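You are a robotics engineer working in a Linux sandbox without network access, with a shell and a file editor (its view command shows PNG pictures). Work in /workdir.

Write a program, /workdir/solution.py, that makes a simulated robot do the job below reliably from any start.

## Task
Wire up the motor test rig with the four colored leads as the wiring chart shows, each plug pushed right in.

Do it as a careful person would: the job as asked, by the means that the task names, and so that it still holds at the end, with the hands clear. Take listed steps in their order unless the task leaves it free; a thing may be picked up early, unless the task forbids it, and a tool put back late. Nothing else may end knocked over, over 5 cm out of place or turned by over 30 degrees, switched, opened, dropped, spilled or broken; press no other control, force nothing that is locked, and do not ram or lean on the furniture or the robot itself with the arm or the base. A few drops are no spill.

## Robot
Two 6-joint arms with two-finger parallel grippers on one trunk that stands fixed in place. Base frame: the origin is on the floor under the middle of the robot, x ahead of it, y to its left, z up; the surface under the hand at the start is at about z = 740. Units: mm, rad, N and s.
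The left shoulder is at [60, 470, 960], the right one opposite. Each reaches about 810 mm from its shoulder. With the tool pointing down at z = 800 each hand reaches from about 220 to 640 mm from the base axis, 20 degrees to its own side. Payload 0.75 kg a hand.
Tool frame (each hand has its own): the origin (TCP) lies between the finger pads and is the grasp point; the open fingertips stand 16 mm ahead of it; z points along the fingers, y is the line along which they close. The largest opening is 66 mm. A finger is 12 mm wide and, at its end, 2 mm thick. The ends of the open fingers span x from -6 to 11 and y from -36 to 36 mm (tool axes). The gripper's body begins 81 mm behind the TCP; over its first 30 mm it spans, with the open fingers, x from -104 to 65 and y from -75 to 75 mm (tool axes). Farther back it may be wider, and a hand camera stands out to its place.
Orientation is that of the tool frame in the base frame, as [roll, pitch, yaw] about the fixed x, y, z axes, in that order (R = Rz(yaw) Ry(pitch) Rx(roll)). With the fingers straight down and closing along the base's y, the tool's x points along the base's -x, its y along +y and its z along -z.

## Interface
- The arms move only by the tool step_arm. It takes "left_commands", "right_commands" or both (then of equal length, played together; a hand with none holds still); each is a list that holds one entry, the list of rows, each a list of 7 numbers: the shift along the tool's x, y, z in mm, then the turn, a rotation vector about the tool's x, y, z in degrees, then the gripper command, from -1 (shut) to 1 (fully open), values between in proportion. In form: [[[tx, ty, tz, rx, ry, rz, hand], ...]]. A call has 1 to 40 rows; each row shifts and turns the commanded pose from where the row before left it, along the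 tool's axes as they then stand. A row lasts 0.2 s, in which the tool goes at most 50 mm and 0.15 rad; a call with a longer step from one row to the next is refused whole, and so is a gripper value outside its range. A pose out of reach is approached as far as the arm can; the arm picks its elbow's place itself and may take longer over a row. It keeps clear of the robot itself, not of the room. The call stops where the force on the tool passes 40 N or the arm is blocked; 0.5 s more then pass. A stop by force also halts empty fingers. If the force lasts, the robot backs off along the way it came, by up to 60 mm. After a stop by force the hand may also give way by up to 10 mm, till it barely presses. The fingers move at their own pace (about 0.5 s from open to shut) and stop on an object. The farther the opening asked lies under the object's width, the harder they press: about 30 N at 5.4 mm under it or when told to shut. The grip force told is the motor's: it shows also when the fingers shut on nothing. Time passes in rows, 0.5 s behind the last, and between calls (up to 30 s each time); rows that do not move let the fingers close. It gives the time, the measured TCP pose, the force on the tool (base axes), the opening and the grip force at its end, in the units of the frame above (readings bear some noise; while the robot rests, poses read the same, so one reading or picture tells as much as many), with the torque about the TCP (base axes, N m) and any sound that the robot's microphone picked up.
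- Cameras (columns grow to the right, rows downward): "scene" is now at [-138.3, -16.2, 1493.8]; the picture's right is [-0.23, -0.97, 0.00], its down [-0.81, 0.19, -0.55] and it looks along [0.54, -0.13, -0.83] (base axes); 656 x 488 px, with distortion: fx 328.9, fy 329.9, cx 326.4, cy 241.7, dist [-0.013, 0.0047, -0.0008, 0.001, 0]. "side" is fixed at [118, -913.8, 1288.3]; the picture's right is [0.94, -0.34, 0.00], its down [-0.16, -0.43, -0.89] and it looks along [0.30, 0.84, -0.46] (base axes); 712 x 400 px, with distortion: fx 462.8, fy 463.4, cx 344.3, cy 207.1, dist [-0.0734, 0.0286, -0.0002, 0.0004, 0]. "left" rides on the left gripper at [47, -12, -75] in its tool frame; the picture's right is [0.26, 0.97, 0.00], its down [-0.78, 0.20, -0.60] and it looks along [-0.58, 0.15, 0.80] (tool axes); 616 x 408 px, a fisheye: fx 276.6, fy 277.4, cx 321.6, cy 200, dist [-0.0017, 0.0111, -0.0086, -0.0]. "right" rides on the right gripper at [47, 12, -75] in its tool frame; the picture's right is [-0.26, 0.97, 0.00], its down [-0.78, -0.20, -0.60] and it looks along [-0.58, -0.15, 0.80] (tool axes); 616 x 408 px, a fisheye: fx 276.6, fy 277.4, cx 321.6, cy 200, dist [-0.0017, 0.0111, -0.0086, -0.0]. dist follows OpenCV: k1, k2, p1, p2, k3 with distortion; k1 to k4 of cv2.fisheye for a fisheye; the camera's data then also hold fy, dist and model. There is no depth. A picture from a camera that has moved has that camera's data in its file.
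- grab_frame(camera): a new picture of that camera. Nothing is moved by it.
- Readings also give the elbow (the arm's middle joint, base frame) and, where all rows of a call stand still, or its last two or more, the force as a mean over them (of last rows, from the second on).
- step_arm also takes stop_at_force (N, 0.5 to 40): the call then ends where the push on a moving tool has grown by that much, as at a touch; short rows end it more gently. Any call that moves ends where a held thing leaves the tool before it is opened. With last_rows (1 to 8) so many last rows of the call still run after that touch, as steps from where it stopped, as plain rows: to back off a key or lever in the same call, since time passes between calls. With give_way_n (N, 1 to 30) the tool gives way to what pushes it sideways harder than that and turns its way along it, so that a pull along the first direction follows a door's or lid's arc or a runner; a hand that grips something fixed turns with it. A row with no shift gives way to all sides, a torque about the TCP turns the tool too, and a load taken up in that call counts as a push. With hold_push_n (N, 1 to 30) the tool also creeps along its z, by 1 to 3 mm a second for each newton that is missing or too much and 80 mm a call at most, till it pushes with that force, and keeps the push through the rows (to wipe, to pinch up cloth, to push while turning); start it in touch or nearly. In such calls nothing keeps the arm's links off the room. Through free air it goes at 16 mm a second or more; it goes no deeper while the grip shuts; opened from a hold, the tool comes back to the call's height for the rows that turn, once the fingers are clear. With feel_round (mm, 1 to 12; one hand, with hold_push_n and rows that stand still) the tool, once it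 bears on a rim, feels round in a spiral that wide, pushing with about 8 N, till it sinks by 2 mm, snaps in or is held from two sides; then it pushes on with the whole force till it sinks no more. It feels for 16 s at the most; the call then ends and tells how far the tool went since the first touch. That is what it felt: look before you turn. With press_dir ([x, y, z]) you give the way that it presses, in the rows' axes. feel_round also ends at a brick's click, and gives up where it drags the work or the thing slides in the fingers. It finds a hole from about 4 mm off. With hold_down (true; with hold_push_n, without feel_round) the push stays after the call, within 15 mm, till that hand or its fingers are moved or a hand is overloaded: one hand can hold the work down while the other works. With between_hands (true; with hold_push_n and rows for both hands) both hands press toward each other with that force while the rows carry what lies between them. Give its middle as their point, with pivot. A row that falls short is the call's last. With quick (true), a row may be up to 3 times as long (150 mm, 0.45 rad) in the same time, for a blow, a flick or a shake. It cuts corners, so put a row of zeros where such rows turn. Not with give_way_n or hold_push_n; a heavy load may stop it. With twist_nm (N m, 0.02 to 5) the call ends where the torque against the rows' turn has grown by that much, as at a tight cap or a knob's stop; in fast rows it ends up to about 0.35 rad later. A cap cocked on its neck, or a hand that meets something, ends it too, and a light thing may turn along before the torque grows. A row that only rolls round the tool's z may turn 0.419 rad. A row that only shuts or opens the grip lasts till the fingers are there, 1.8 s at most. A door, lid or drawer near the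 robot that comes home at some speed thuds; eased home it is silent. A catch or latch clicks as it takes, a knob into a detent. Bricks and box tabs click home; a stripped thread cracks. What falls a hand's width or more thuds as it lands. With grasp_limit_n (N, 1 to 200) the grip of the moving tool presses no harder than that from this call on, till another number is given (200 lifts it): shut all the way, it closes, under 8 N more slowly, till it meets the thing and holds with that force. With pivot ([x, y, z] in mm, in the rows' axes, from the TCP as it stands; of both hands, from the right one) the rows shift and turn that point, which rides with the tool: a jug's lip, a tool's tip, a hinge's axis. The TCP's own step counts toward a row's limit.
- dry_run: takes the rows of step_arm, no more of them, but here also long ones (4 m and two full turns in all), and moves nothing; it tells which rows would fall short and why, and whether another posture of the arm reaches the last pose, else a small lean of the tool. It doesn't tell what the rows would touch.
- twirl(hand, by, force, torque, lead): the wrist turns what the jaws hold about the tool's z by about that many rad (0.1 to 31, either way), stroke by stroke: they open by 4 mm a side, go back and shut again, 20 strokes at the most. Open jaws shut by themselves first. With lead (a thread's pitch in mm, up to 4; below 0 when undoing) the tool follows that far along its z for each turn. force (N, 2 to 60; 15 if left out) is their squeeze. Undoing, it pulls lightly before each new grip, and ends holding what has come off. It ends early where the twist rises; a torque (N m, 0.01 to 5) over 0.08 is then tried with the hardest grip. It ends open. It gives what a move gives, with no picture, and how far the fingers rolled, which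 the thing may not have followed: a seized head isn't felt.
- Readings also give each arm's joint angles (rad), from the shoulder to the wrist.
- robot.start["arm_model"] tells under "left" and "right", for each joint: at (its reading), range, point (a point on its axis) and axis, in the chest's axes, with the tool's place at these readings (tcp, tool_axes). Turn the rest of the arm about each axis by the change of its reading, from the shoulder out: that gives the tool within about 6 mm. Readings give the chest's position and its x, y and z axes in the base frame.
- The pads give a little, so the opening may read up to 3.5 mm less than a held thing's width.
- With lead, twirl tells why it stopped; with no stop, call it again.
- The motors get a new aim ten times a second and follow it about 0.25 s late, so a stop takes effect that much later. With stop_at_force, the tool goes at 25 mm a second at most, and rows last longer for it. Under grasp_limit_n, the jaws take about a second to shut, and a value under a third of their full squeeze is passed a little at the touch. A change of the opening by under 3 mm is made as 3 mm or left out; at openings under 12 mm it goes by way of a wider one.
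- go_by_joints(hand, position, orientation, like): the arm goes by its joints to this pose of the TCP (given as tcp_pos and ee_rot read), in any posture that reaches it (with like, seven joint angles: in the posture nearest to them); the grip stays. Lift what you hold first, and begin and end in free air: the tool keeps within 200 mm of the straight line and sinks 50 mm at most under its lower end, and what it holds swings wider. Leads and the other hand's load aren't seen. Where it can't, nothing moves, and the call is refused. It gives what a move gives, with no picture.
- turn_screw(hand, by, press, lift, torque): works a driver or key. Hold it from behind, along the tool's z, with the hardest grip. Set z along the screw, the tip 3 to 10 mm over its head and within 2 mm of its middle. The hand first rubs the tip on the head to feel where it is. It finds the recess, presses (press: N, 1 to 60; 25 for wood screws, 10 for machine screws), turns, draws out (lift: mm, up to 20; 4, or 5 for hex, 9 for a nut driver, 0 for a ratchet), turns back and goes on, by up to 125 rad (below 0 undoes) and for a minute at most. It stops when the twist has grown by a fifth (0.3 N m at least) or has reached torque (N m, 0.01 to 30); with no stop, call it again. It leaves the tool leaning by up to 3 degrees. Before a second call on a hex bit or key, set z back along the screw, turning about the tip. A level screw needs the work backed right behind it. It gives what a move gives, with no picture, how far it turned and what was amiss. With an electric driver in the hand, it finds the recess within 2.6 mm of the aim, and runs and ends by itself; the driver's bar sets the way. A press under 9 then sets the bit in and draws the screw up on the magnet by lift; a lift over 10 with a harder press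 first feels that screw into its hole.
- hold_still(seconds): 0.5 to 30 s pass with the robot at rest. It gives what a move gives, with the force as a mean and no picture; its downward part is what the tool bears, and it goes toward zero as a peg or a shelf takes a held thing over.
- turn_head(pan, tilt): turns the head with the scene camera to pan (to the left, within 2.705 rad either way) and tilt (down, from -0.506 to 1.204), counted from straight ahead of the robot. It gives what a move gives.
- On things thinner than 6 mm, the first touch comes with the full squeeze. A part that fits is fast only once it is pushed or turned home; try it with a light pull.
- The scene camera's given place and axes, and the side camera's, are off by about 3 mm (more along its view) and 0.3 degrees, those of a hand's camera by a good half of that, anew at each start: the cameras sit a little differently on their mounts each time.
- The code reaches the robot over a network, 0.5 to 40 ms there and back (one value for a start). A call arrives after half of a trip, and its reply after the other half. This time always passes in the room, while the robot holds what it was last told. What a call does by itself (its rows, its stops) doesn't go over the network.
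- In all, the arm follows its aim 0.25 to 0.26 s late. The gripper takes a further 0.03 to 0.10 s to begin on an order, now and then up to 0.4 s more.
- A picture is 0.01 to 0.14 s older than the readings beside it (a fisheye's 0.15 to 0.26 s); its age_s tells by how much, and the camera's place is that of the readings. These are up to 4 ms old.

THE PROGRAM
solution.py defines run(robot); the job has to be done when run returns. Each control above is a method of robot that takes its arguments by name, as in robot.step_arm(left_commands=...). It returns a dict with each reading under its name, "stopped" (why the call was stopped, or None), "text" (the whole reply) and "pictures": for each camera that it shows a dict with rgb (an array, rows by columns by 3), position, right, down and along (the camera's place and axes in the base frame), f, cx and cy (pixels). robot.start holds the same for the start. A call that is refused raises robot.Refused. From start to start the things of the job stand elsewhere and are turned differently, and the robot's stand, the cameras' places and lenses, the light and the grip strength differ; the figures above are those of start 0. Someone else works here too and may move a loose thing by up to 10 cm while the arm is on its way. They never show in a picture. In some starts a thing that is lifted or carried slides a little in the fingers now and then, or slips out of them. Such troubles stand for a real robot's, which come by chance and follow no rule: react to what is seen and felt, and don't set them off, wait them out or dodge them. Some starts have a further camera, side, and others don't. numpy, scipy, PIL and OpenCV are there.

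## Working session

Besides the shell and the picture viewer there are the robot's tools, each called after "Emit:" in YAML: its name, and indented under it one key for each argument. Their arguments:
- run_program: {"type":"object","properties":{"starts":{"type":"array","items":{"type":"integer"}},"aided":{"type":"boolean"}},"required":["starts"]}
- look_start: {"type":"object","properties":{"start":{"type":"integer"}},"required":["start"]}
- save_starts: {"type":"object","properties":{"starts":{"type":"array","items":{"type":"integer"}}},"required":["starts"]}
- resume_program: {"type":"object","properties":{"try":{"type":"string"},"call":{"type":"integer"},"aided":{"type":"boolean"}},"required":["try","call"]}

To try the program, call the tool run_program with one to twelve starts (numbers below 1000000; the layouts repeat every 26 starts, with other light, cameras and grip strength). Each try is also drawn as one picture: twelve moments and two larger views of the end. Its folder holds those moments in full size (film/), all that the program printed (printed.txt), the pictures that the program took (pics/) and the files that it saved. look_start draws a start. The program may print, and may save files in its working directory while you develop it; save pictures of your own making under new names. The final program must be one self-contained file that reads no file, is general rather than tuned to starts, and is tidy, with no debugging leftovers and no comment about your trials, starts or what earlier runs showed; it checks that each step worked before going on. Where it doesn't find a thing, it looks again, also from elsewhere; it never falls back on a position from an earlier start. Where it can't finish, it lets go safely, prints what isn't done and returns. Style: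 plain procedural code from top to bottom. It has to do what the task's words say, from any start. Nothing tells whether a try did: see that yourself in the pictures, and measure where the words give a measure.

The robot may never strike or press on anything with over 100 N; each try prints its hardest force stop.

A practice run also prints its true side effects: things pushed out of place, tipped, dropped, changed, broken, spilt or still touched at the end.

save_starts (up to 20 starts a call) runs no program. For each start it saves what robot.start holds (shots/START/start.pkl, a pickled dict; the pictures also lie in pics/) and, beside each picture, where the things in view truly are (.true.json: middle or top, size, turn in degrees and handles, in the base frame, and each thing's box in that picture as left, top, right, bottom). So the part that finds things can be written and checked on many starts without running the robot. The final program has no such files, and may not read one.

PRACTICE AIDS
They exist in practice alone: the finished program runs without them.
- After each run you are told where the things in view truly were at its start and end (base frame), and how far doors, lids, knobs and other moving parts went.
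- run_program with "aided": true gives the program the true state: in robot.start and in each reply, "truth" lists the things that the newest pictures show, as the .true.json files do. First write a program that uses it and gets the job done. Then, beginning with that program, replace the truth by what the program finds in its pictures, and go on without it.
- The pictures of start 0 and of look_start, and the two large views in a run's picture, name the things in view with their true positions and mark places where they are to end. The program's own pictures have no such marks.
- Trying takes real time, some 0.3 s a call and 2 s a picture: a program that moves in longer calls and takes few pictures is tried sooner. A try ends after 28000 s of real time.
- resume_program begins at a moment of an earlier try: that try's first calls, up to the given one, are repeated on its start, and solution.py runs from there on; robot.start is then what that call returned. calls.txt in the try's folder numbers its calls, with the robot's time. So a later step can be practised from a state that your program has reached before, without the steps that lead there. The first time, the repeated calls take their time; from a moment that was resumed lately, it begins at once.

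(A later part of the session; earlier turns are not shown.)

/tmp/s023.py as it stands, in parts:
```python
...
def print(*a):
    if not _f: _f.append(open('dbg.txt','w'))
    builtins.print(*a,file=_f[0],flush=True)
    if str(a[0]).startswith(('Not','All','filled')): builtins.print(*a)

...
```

View /workdir/v/b.png

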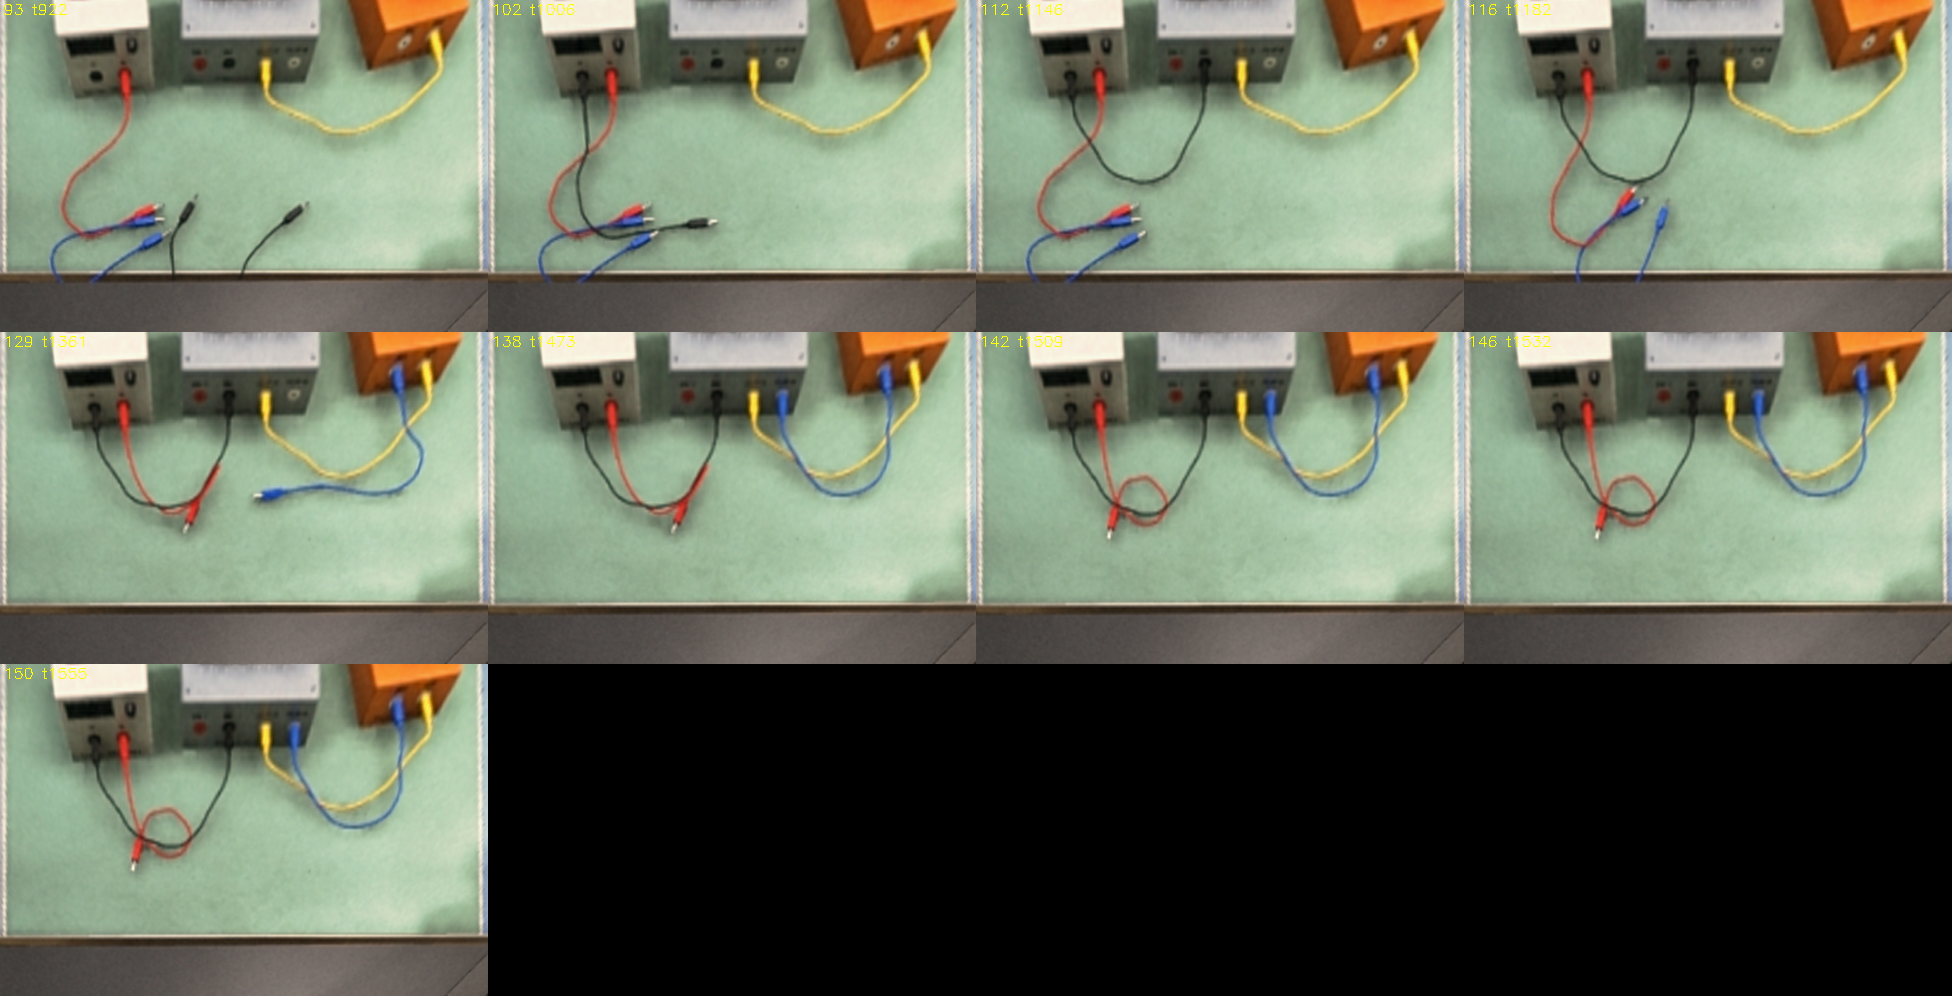

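View /workdir/v/a.png

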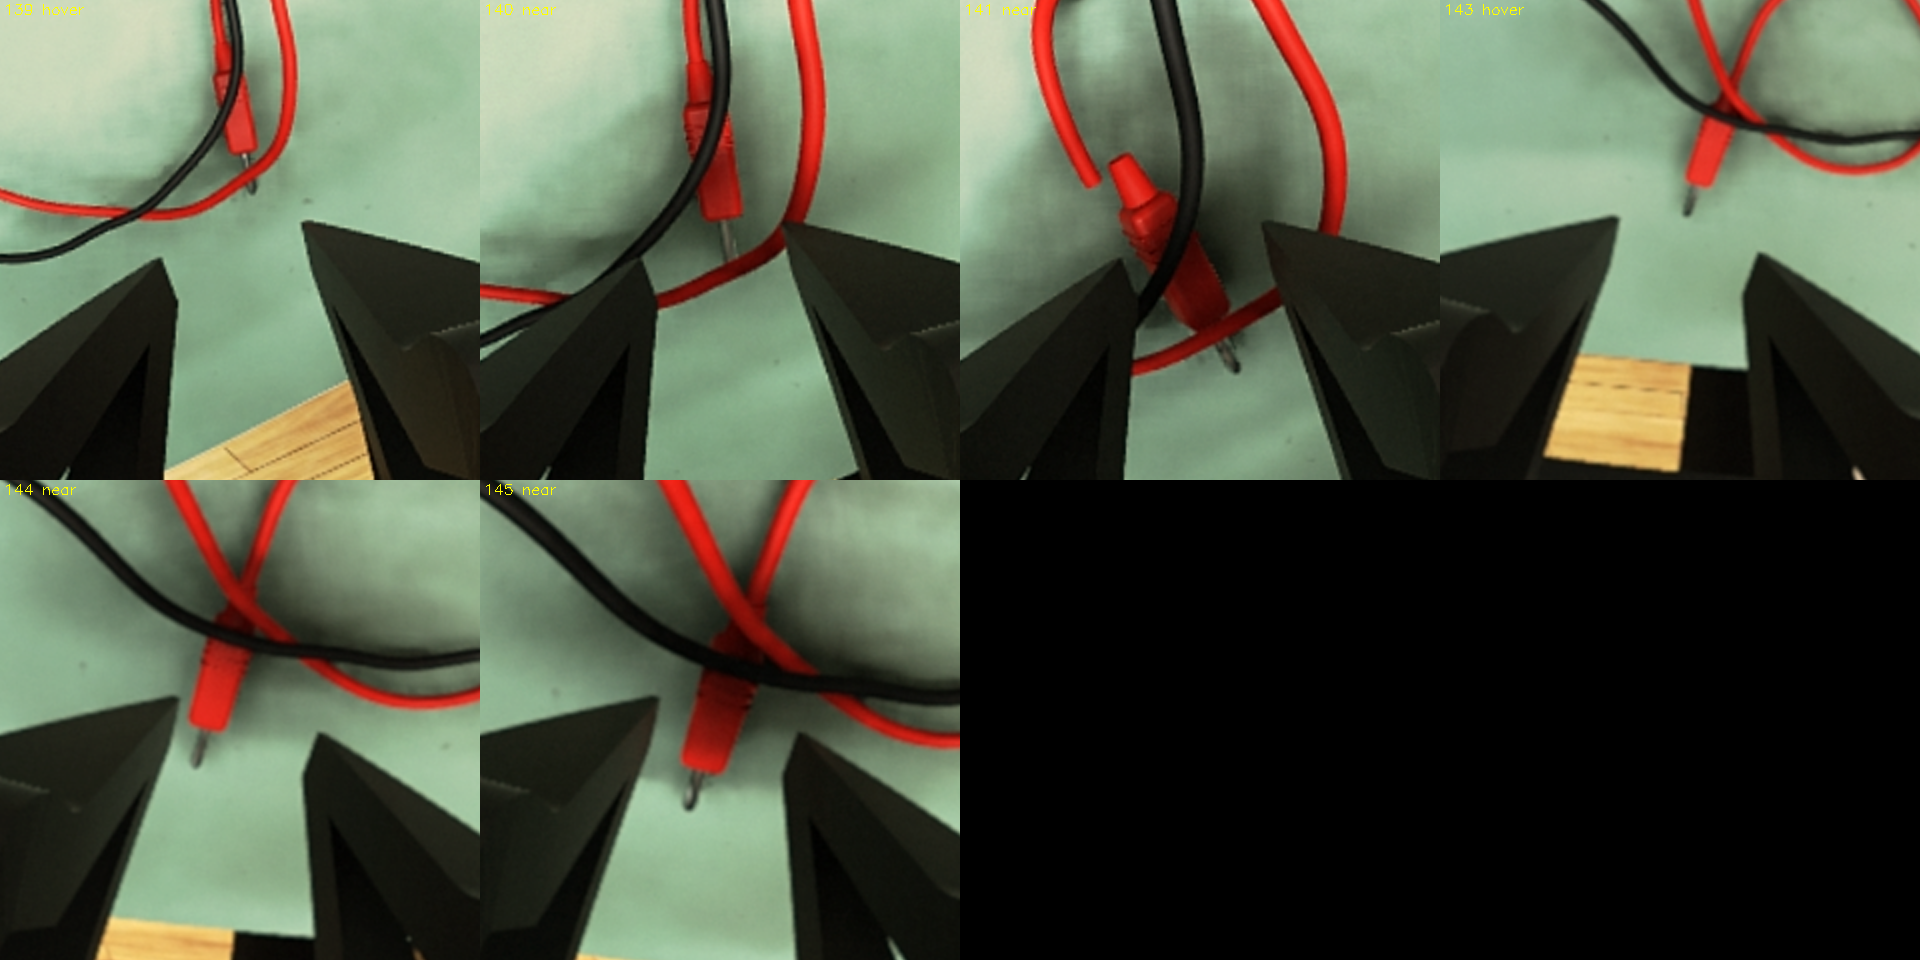

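```bash
cd /workdir; sed -n '/^== yellow 350/,/^== yellow 787/p' runs/042_start64/dbg.txt | grep -v "table\|cable" | cut -c1-170
```

```text
== yellow 350 [(array([308., -64.]), -70, 1.1), (array([446., 162.]), 10, 1.06)]
 plan right [308.  -64.  745.5] -70 tilt 0.35 False ('motor', 'M2') 0 1.1
   down [ 0.  -1.5 -1.3] -4.5 [-1.1 -0.1 10.4] 1.9
   grip 10.1 25.8 [ 0.8  1.2 -0.3] [-2.9 -5.7  3.1]
   draw 220 341.94362369215014 0.4
   box M2 [16.  -3.5 -9.6] [ 2.4 -0.   2.1] 0.8
   socket moved [-9.8  5.6 11. ] 0.93 tip [-34.2   0.1  23.7] 0.87 at [-60.7   7.7  -8.2]
   socket moved [ 0.7 -1.2  0. ] 0.83 tip [-34.4   0.2  23.3] 0.93 at [-22.7   4.6   0.1]
   socket moved [-2.6  0.7  1.6] 0.84 tip [-34.6   0.1  23.3] 0.92 at [-6.1 -1.6 -0.7]
     in [0. 0.] [-4.9 -0.7 -0.5] 2.3:-7 4.4:-7 5.5:-8 7.3:-10 8.2:-12 9.4:-15 [ 9.4  0.3 -1.2] T [ 6.4 -0.1 -0.6] y2 p-5 box[ 613 -320]-9
     push 7 [11.6  0.3 -1. ] [-6.7 -0.2 -3. ] T [ 9.4  0.4 -0.1] y2 p-4 box[ 613 -320]-9
     push 7 [13.5  0.1 -2.4] [-6.4  0.8 -4.3] T [11.6 -0.3 -0. ] y2 p-2 box[ 613 -320]-9
     push 7 [13.8  0.1 -3.6] [-10.1  -1.9  -1.1] T [11.6 -0.3  0. ] y2 p0 box[ 613 -320]-9
     push 9 [13.9 -0.1 -3.6] [-9.9 -0.4 -3.6] T [11.6 -0.3  0. ] y2 p0 box[ 613 -320]-9
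     push 11 [14.9 -0.3 -3.5] [-11.7  -0.9  -3.8] T [11.2  0.7  0. ] y1 p0 box[ 613 -320]-8
     push 13 [16.3 -1.7 -3.8] [-15.4  -1.4  -1.5] T [13.3 -0.1  0. ] y1 p0 box[ 613 -321]-8
     push 13 [16.6 -1.7 -3.9] [-15.7   0.7  -3.9] T [13.3  0.5  0. ] y2 p0 box[ 613 -321]-8
     push 15 [18.2 -3.2 -2.6] [-16.6  -0.4  -4.2] T [13.1  0.4  0.5] y1 p-1 box[ 614 -322]-7
     push 15 [20.5 -6.9 -3.3] [-13.7  -0.6  -3.9] T [13.5  0.8  0. ] y0 p0 box[ 615 -324]-5
     push 15 [22.1 -8.5 -3.8] [-15.4  -1.2  -2.9] T [13.7 -0.6  0. ] y1 p0 box[ 616 -325]-5
     push 15 [ 24.7 -11.6  -3.1] [-15.8  -2.8  -2.1] T [14.   0.2  0. ] y-1 p0 box[ 617 -327]-3
     push 15 [ 29.  -13.8  -2.6] [-11.7  -0.5  -3.1] T [16.7 -0.7  0. ] y0 p0 box[ 618 -328]-2
     push -5 [ 28.9 -13.2  -3.3] [-5.2 -6.3  4.5] T [16.7 -0.2  0. ] y1 p0 box[ 618 -328]-2
     push -7 [ 28.3 -13.1  -3. ] [-0.7 -5.1  1.7] T [15.7 -0.8  0. ] y0 p0 box[ 618 -328]-2
     push -9 [ 27.7 -13.   -3.3] [ 0.5 -5.6  2.7] T [15.7 -0.8  0. ] y0 p0 box[ 618 -328]-2
     push -9 [ 24.3 -13.5  -4.5] [-7.8 -8.5  8.1] T [11.7 -0.9 -0.5] y0 p1 box[ 618 -328]-2
     push -11 [ 20.3 -13.8  -5.3] [-2.9 -7.8  4.6] T [ 7.7 -0.1  0. ] y0 p2 box[ 618 -328]-2
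   path right -0.05 -0.06 185 None
   box M2 [ 24.8 -19.6  -8.1] [-0.7 -0.2  7. ] 0.71
   socket moved [-6.5 -1.9  9.6] 0.85 tip [-35.3   0.   19.2] 0.89 at [-63.2  15.8  -6.5]
   socket moved [-1.4  0.4  0.5] 0.8 tip [-35.1   0.2  18.4] 0.92 at [-19.9   2.3  -0.8]
   socket moved [-1.3  0.8  1.1] 0.8 tip [-35.1   0.2  19.3] 0.73 at [-6.6 -0.8 -1.5]
     in [0. 0.] [-4.3  0.3  1. ] 1.1:-6 2.7:-6 3.4:-8 [ 3.4 -0.2 -0.6] T [ 1.7 -1.8 -0.1] y-1 p-4 box[ 618 -328]-2
     push 5 [ 3.  -0.1  0.4] [-9.  -1.2 -0.5] T [ 1.7 -1.8  0.9] y-1 p-4 box[ 618 -328]-2
     push 7 [ 5.  -0.1  0.1] [-5.8  1.4 -4.7] T [ 3.7 -1.2 -0.1] y0 p-4 box[ 618 -328]-2
     push 7 [ 6.3 -0.1  0.6] [-8.6  0.3 -3.3] T [ 4.6 -1.2  0.4] y0 p-5 box[ 618 -328]-2
     push 9 [8.  0.1 1.1] [-6.5  1.  -5.1] T [ 5.6 -1.1 -0.1] y0 p-6 box[ 618 -328]-2
     push 7 [8.4 0.1 1. ] [-11.7  -0.2  -0.3] T [ 6.6 -1.1 -0.1] y0 p-6 box[ 618 -328]-2
     push 9 [9.4 0.  1.4] [-9.5  0.7 -4.8] T [ 7.6 -0.5 -0.1] y1 p-6 box[ 618 -328]-2
     push 11 [ 9.9 -0.3  1.4] [-10.    0.9  -6.2] T [ 7.2  1.5 -0.1] y0 p-6 box[ 618 -329]-1
     push 13 [11.  -1.9  0.4] [-14.8   0.2  -2.5] T [ 7.2 -0.5 -0.1] y0 p-6 box[ 619 -329]-1
     push 13 [13.2 -2.1  2.2] [-8.3  0.9 -7.9] T [10.2  0.5  1.4] y0 p-5 box[ 619 -330]-1
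     push 13 [14.9 -3.4  2.1] [-10.4   0.4  -6.8] T [9.9 0.  1.4] y0 p-5 box[ 620 -330]0
     push 13 [15.8 -4.7  0.2] [-13.1  -1.7  -6.1] T [11.5 -0.1 -0.1] y-1 p-4 box[ 619 -331]1
     push 15 [17.6 -7.5  0.4] [-11.4  -0.7  -6.5] T [11.2  0.4  0.4] y-1 p-3 box[ 620 -333]2
     push 15 [19.1 -9.6 -0. ] [-13.3  -2.6  -4.5] T [11.7 -0.7 -0. ] y-2 p-2 box[ 621 -334]3
     push 15 [ 20.7 -11.   -0.8] [-13.9  -0.4  -5.7] T [12.3  0.7 -0. ] y-2 p-2 box[ 621 -335]4
     push 15 [ 21.9 -12.   -0.1] [-13.8  -0.4  -4.7] T [12.2 -0.8 -0. ] y-1 p-2 box[ 622 -335]4
     push 15 [ 22.7 -13.1   0.1] [-15.4  -1.8  -3.6] T [12.8  0.  -0. ] y-2 p-2 box[ 622 -336]5
     push 17 [ 24.4 -14.6  -0.3] [-18.3  -1.8  -3.2] T [12.8 -0.4 -0. ] y-1 p-2 box[ 623 -337]5
     push -5 [ 22.7 -13.9  -1.5] [-5.4 -4.7  1.7] T [11.8 -0.9 -0.5] y-2 p-1 box[ 623 -337]5
     push -7 [ 20.  -14.3  -1.5] [-2.5 -4.8  4. ] T [ 8.8 -0.6  0. ] y-2 p0 box[ 623 -337]5
     push -9 [ 17.6 -14.5  -1.9] [-5.9 -5.5  5.5] T [6.8 0.  0. ] y-3 p0 box[ 623 -337]5
     push -9 [ 8.2 -7.  -6.5] [-6.1 -1.5  1. ] T [-1.5  8.3 -3.5] y-2 p1 box[ 623 -337]5
RESULT not in True
   down [1.7 1.3 4.8] -0.5 [-3.  -1.  10.4] 2.5
 box motor [ 551.2 -336.   740. ] 6 0.92
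== yellow 563 [(array([ 484., -204.]), 30, 1.08), (array([ 324., -164.]), 110, 1.04)]
 plan right [ 484.  -204.   745.5] 30 tilt 0.35 False ('motor', 'M2') -0.15 1.9
   down [ 0.  -0.6 -1.9] -4.5 [-5.2 -3.5 13.3] 2.3
   grip 10.1 25.7 [ 1.6 -0.1 -0.9] [-2.8 -2.   4.4]
   box M2 [ 6.8 -6.6  1.2] [ 4.1 -0.6  2.9] 0.87
   socket moved [ 4.6  6.7 -2.5] 0.75 tip [-31.5   0.1  24.6] 0.93 at [-73.    7.5   4.7]
   socket moved [-7.9  3.   3.5] 0.88 tip [-31.8   0.1  24.4] 0.95 at [-14.2  -0.1  -3.4]
   socket moved [ 0.8 -0.1 -0.2] 0.83 tip [-31.8   0.1  24.3] 0.91 at [-10.6   1.   -0.4]
     in [0. 0.] [-1.5  0.7 -0.6] 1.3:-4 3.6:-4 5.1:-4 6.5:-6 7.5:-9 [ 7.5 -0.1 -0.4] T [ 5.5  0.3 -0.6] y3 p-3 box[ 623 -337]5
     push 5 [ 7.6  0.1 -0.1] [-8.9  0.1  0.6] T [ 5.6  0.3 -0. ] y3 p-2 box[ 623 -337]5
     push 7 [ 8.6  0.2 -0.5] [-9.4  0.9 -0.5] T [ 6.6  0.2 -0. ] y3 p-2 box[ 623 -337]5
     push 7 [ 8.9  0.1 -0.5] [-12.2   0.3   1.3] T [ 6.6  0.2 -0. ] y3 p-2 box[ 623 -337]5
     push 9 [10.3  0.5 -0. ] [-4.9  0.5 -5.8] T [ 8.5  0.5 -0. ] y4 p-2 box[ 623 -337]5
     push 9 [11.5  0.3 -0.2] [-12.5   2.4  -0.5] T [ 9.5  0.4 -0. ] y4 p-2 box[ 623 -337]5
     push 9 [12.8  0.3 -1. ] [-8.  -1.1 -4.2] T [10.6 -0.2 -0.5] y3 p-1 box[ 623 -337]5
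     push 9 [13.   0.4 -1.1] [-8.8  0.2 -2.6] T [10.6 -0.2 -0.5] y3 p-1 box[ 623 -337]5
     push 11 [13.4  0.4 -1.3] [-15.    0.5   0.1] T [11.6 -0.3  0. ] y3 p0 box[ 623 -337]5
     push 13 [14.   0.1 -1.1] [-14.6   1.8  -0.9] T [11.6 -0.3  0. ] y3 p0 box[ 623 -337]5
     push 15 [15.4 -1.4 -0.9] [-16.9   0.2  -0.4] T [11.1  0.2  0. ] y3 p0 box[ 624 -338]6
     push 15 [15.7 -2.  -1. ] [-16.1   0.6  -1.8] T [11.7  1.   0. ] y2 p0 box[ 624 -338]7
     push 17 [16.8 -3.3 -1. ] [-16.7  -1.9  -2.5] T [11.6  0.   0. ] y2 p0 box[ 625 -339]7
     push 17 [17.6 -4.4 -0.8] [-15.1  -0.5  -3.1] T [12.   0.4  0. ] y2 p0 box[ 625 -339]8
     push 19 [19.2 -6.6 -0.6] [-14.1  -0.1  -5.7] T [11.5  0.3 -0.5] y1 p-1 box[ 627 -340]9
     push 19 [21.8 -8.3 -0.3] [-14.3  -1.5  -4. ] T [12.9  0.4  0. ] y1 p0 box[ 628 -341]10
     push 19 [ 24.1 -10.7  -0.7] [-14.7   0.1  -3.7] T [13.3  0.7  0. ] y1 p0 box[ 629 -342]11
     push -5 [ 21.8 -10.5  -1.3] [-8.1 -3.3  6.3] T [11.2  0.1  0. ] y1 p0 box[ 629 -342]11
     push -7 [ 18.2 -11.1  -1.6] [-5.6 -1.   5.6] T [7.  0.4 0. ] y2 p0 box[ 629 -342]11
     push -9 [ 12.6 -11.7  -3.6] [-8.4 -2.9  7.9] T [ 1.9  0.4 -0.4] y2 p3 box[ 629 -342]11
   path right -0.1 -0.11 85 0.15
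   box M2 [ 14.  -17.8   2.8] [ 3.5 -0.7  8. ] 0.84
   socket moved [ 7.   3.6 -4.1] 0.75 tip [-32.1   0.2  21.5] 0.89 at [-77.8   9.5   6.1]
   socket moved [-7.2  3.4  2.6] 0.8 tip [-32.2   0.3  21.4] 0.91 at [-14.   -0.7  -2.9]
   socket moved [-0.1  0.1  0.2] 0.78 tip [-32.2   0.2  22. ] 0.83 at [-7.8 -0.7 -2.2]
     in [0. 0.] [-1.8 -0.  -0.1] -0.8:-1 1.2:-1 3.3:-1 5.1:-2 6.0:-2 7.0:-3 8.3:-6 [ 8.3  0.  -1.1] T [ 6.1  0.1 -0. ] y1 p-2 box[ 629 -342]11
     push 5 [ 6.8  0.1 -0.7] [-7.9  1.2 -0.2] T [ 5.1  0.8 -0. ] y2 p-2 box[ 629 -342]11
     push 7 [ 7.1  0.3 -0.4] [-8.1 -0.1 -0.1] T [5.1 0.3 0.5] y1 p-1 box[ 629 -342]11
     push 7 [ 7.2  0.3 -0.4] [-6.7 -0.5 -0.2] T [5.1 0.8 0.5] y2 p-1 box[ 629 -342]11
     push 9 [ 6.9  0.3 -0.1] [-9.3  0.1 -2.8] T [ 5.1  0.8 -0. ] y2 p-2 box[ 629 -342]11
     push 9 [ 7.7  0.5 -0. ] [-8.4 -0.5 -1.6] T [ 6.1  0.1 -0. ] y1 p-2 box[ 629 -342]11
   socket moved [-0.7 -0.   0.7] 0.82 tip [-31.9   0.3  22.4] 0.91 at [-8.1 -0.7 -0.1]
     in [0.  0.6] [-2.5 -0.1  0.8] 2.0:-3 3.3:-4 5.3:-4 6.3:-6 8.9:-9 9.1:-2 9.4:-10 [ 9.4  0.5 -1.4] T [ 7.   0.4 -0. ] y2 p-2 box[ 629 -342]11
     push 7 [11.3  0.9 -0.5] [-3.4 -0.3 -7.2] T [ 9.   0.  -0.6] y2 p-3 box[ 629 -342]11
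     push 7 [13.7  0.8 -0.6] [-7.4 -1.1 -4.4] T [11.1  0.6 -0. ] y2 p-2 box[ 629 -342]11
     push 7 [14.   0.8 -1.7] [-12.1  -1.5  -3.3] T [11.2  0.6 -0.5] y2 p-1 box[ 629 -342]11
     push 9 [15.   0.7 -2. ] [-16.5   0.2  -0.2] T [12.1  0.4  0. ] y2 p0 box[ 629 -342]11
     push 11 [15.4  0.3 -2.4] [-18.1   0.4   0.5] T [13.1  0.2  0. ] y2 p0 box[ 629 -342]11
     push 13 [17.1 -0.8 -1.8] [-13.4  -1.4  -2.7] T [12.8  1.2  0. ] y1 p0 box[ 630 -343]12
     push 13 [18.5 -1.7 -2.3] [-18.4   0.3  -0.6] T [13.5  0.5  0. ] y2 p0 box[ 631 -343]12
     push 13 [20. -3. -2.] [-14.6  -2.8  -2.6] T [13.7 -0.8  0. ] y1 p0 box[ 632 -343]13
     push 13 [21.4 -4.3 -2. ] [-17.2  -1.4  -2.1] T [13.3  0.6  0. ] y1 p0 box[ 633 -344]14
     push 13 [22.6 -5.  -1.7] [-20.7  -1.6   0.1] T [14.  -0.6 -0.5] y1 p-1 box[ 633 -344]14
     push 13 [24.5 -5.8 -1.5] [-13.6  -1.   -4. ] T [14.6  0.6  0. ] y1 p0 box[ 634 -345]15
     push 13 [25.8 -5.8 -1.6] [-18.5  -1.2   0.5] T [15.5  0.3 -0.5] y1 p-1 box[ 634 -345]15
   ! right 778 ['heard: snap']
     push 13 [28.  -7.  -1.7] [-14.6  -1.5  -2.2] T [17.2 -0.6  0. ] y2 p0 box[ 635 -345]15
   box M2 [ 12.4 -16.4   2.7] [ 5.7 -1.4  8.7] 0.88
   check M2 gap 0.5 1.0
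RESULT in M2
== yellow 787 [(array([ 352., -224.]), 110, 1.09)]
```

```bash
cd /workdir; cat uh.py
```

```text
import re,sys,glob,numpy as np
for f in sorted(sum([glob.glob(f'runs/{r}_start*/dbg.txt') for r in sys.argv[1:]],[])):
    for b in re.split(r'\n(?===)',open(f).read()):
        pl=re.findall(r'plan (\w+) \[(.*?)\] (\S+) tilt (\S+) \w+ \(\'controller\', \'(.*?)\'\) (\S+) (\S+)\n',b)
        if not pl or '  push' not in b or '   hold' in b: continue
        P=re.findall(r'push (\S+) .* y(-?\d+) p(-?\d+) box\[(.*?)\](-?\d+)',b)
        if not P: continue
        B=np.array([p[3].split() for p in P],float)
        print(f[5:16],b.split()[2],pl[-1][0],pl[-1][4],pl[-1][3],pl[-1][5],pl[-1][6],re.findall(r'RESULT (.*)',b)[-1],'tries',len(re.findall(r'\n     in ',b)),'slide %.0f turn %d'%(np.linalg.norm(B[-1]-B[0]),int(P[-1][4])-int(P[0][4])),'p',re.findall(r'\n     in .* p(-?\d+) ',b),'max',max(int(p[0]) for p in P))
```

```bash
cd /workdir; cat > ms.py <<'E'
import re,sys,glob,numpy as np
from collections import defaultdict
A=defaultdict(list)
for f in sorted(sum([glob.glob(f'runs/{r}_start*/dbg.txt') for r in sys.argv[1:]],[])):
    for b in re.split(r'\n(?===)',open(f).read()):
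        pl=re.findall(r'plan (\w+) \[(.*?)\] (\S+) tilt (\S+) \w+ \(\'(\w+)\', \'(.*?)\'\) (\S+) (\S+)\n',b)
        if not pl or '  push' not in b: continue
        P=re.findall(r'push (\S+) .* y(-?\d+) p(-?\d+) box\[(.*?)\](-?\d+)',b)
        if not P: continue
        B=np.array([p[3].split() for p in P],float); k=pl[-1][5]+(' held' if '   hold' in b else '')
        s=np.linalg.norm(B[-1]-B[0]); A[k].append((s,abs(int(P[-1][4])-int(P[0][4])),max(int(p[0]) for p in P),any(int(p[0])<0 for p in P)))
        if s>7 and pl[-1][4]!='controller': print(f[5:16],b.split()[2],pl[-1][0],pl[-1][5],pl[-1][3],pl[-1][6],re.findall(r'RESULT (.*)',b)[-1],B[0],P[0][4],'slide %.0f turn %d'%(s,int(P[-1][4])-int(P[0][4])),'max',max(int(p[0]) for p in P))
for k,a in sorted(A.items()):
    a=np.array(a); print(k,len(a),'slide',np.percentile(a[:,0],[50,90,100]).round(),'turn',np.percentile(a[:,1],[50,90,100]),'push',np.percentile(a[:,2],[50,90,100]),'pulled',a[:,3].sum())
E
python ms.py 040 041 042
```

```text
040_start26 428 right M2 0.35 0 in M2 [ 630. -294.] 6 slide 9 turn 6 max 19
041_start50 678 right M2 0.45 0 doubt M2 [ 608. -134.] 4 slide 14 turn 9 max 17
041_start50 1146 right M2 0.45 0 in M2 [ 620. -139.] 11 slide 9 turn 7 max 15
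042_start60 204 right M1 0.45 0 doubt M1 [ 518. -183.] 1 slide 7 turn -4 max 17
042_start64 350 right M2 0.35 0 not in True [ 613. -320.] -9 slide 20 turn 14 max 17
042_start64 563 right M2 0.35 -0.15 in M2 [ 623. -337.] 5 slide 14 turn 10 max 19
042_start64 1182 right M1 0.35 -0.3 in M1 [ 635. -345.] 15 slide 9 turn -5 max 19
+ 35 slide [0. 1. 3.] turn [0. 0. 2.] push [13. 15. 17.] pulled 0.0
- 35 slide [1. 2. 3.] turn [0. 1. 2.] push [13. 15. 17.] pulled 0.0
IN+ held 34 slide [ 1.  2. 12.] turn [0.5 1.  7. ] push [15. 17. 21.] pulled 1.0
IN- 12 slide [ 4. 17. 24.] turn [2.5 4.  5. ] push [13.  14.8 15. ] pulled 3.0
IN- held 23 slide [0. 1. 1.] turn [0. 0. 1.] push [13. 15. 17.] pulled 0.0
M1 35 slide [1. 4. 9.] turn [0. 2. 5.] push [15. 17. 19.] pulled 2.0
M2 38 slide [ 2.  9. 20.] turn [ 1.   6.3 14. ] push [15. 17. 19.] pulled 5.0
OUT A 14 slide [ 4.  8. 11.] turn [1.5 3.7 7. ] push [12. 13. 15.] pulled 0.0
OUT A held 21 slide [ 0.  1. 13.] turn [0. 0. 5.] push [15. 15. 19.] pulled 1.0
OUT B held 35 slide [0. 2. 6.] turn [0. 1. 3.] push [13. 15. 19.] pulled 0.0
```

```bash
cd /workdir; cat > ms2.py <<'E'
import re,sys,glob,numpy as np
np.set_printoptions(precision=1,suppress=True,linewidth=200)
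rows=[]
for f in sorted(sum([glob.glob(f'runs/{r}_start*/dbg.txt') for r in sys.argv[1:]],[])):
    for b in re.split(r'\n(?===)',open(f).read()):
        pl=re.findall(r'plan (\w+) \[(.*?)\] (\S+) tilt (\S+) \w+ \(\'(\w+)\', \'(.*?)\'\) (\S+) (\S+)\n',b)
        if not pl or pl[-1][4]!='motor': continue
        for a in b.split('\n     in ')[1:]:
            P=re.findall(r'push (\d+) \[(.*?)\] \[(.*?)\] T \[(.*?)\] y(-?\d+) p(-?\d+) box\[(.*?)\](-?\d+)',a)
            P=np.array([' '.join(p).split() for p in P],float)
            if len(P)<2 or P[:,0].max()<11: continue
            m=P[:,0]>=11; s=np.linalg.norm(P[-1,12:14]-P[0,12:14])
            rows.append((s,f[5:16],pl[-1][5],pl[-1][3],'snap' in a,P[0,12:15],P[-1,0],P[m][:,[3,4,5,6,10,11]].mean(0)))
rows.sort(key=lambda r:r[0])
for r in rows[:8]+rows[-14:]: print('%.0f'%r[0],*r[1:])
X=np.array([np.r_[r[0],r[6],r[5],r[7],float(r[3])] for r in rows]); print('slide push bx by byaw | z fx fy fz yaw pitch tilt'); print(np.corrcoef(X.T)[:2]*100); print(X.mean(0),X.std(0))
E
python ms2.py 040 041 042
```

```text
0 040_start26 M1 0.35 True [ 630. -294.    6.] 13.0 [ -0.6 -13.2   0.1  -2.8   0.5   0. ]
0 040_start26 M2 0.35 True [ 637. -299.   12.] 13.0 [ -1.3 -15.6   0.5  -0.8   1.    0. ]
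0 040_start30 M1 0.35 True [ 568. -290.  -10.] 15.0 [ -0.6 -14.6  -2.9  -0.3   0.    0. ]
0 040_start30 M2 0.35 True [ 568. -290.  -10.] 15.0 [ -0.7 -14.6  -2.7  -0.8   0.7   0. ]
0 040_start32 M1 0.45 True [ 591. -274.  -21.] 15.0 [  0.6 -13.4  -4.   -2.1  -0.7  -0.3]
0 040_start33 M2 0.45 True [ 617. -278.  -33.] 13.0 [  2.5 -10.7   0.8  -5.2   1.    0. ]
0 040_start35 M2 0.45 True [ 517. -169.  -14.] 13.0 [ -0.9 -12.1  -1.2  -1.9   0.    0. ]
0 040_start38 M1 0.45 True [ 613. -320.   -9.] 17.0 [  0.1 -13.6  -1.   -1.  -19.   -0.2]
4 040_start33 M1 0.45 True [ 614. -275.  -33.] 15.0 [ -0.6 -13.4   1.1  -5.    2.5  -0.3]
5 042_start53 M1 0.45 True [ 555. -300.   -3.] 13.0 [  0.8 -12.6  -2.2  -2.5  -0.6  -1.2]
6 041_start39 M2 0.45 True [ 548. -251.  -18.] 17.0 [ -0.9 -13.4  -1.6  -1.    1.4  -0.2]
6 042_start57 M2 0.45 False [ 557. -219.  -14.] 13.0 [ -3.6 -14.6  -3.6  -2.    0.1  -3. ]
6 041_start50 M2 0.45 False [ 608. -134.    4.] 17.0 [ -2.  -16.6  -0.5  -3.    1.6  -1.9]
7 042_start64 M2 0.35 True [ 629. -342.   11.] 13.0 [ -1.9 -16.6  -1.1  -1.5   1.3  -0.2]
7 042_start60 M1 0.45 False [ 518. -183.    1.] 17.0 [ -0.  -16.8  -3.7  -0.8  -2.   -0.4]
8 042_start64 M2 0.35 False [ 623. -337.    5.] 19.0 [ -0.9 -15.3  -0.1  -2.4   2.   -0.1]
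8 041_start50 M2 0.45 False [ 613. -138.    8.] 17.0 [  4.9 -23.   -3.    1.9   0.7 -17.2]
9 040_start26 M2 0.35 False [ 630. -294.    6.] 19.0 [  1.1 -16.3  -0.2  -2.    1.2  -0.3]
9 041_start50 M2 0.45 True [ 620. -139.   11.] 15.0 [ -1.7 -17.    0.3  -2.5   0.6  -1.6]
9 042_start64 M1 0.35 False [ 635. -345.   15.] 19.0 [ -0.2 -15.2   0.9  -4.5   0.9  -2. ]
9 042_start64 M2 0.35 False [ 613. -320.   -9.] 15.0 [ -3.3 -14.5  -0.9  -3.2   0.6  -0.1]
10 042_start64 M2 0.35 False [ 618. -328.   -2.] 17.0 [  0.5 -13.   -0.6  -5.2  -0.9  -3.5]
slide push bx by byaw | z fx fy fz yaw pitch tilt
[[100.   45.2  21.9 -19.8  35.2  -9.8 -30.4  19.6 -19.3   6.1 -40.8 -24.6]
 [ 45.2 100.   25.2 -17.3  31.3  11.9 -44.4  11.8  -0.2  -7.9 -18.3 -14.6]]
[   2.3   14.7  579.3 -238.6   -8.8   -0.3  -14.1   -2.1   -1.7   -0.3   -0.6    0.4] [ 2.8  2.  34.6 60.5 11.4  1.3  2.3  2.2  2.2  4.5  2.   0.1]
```

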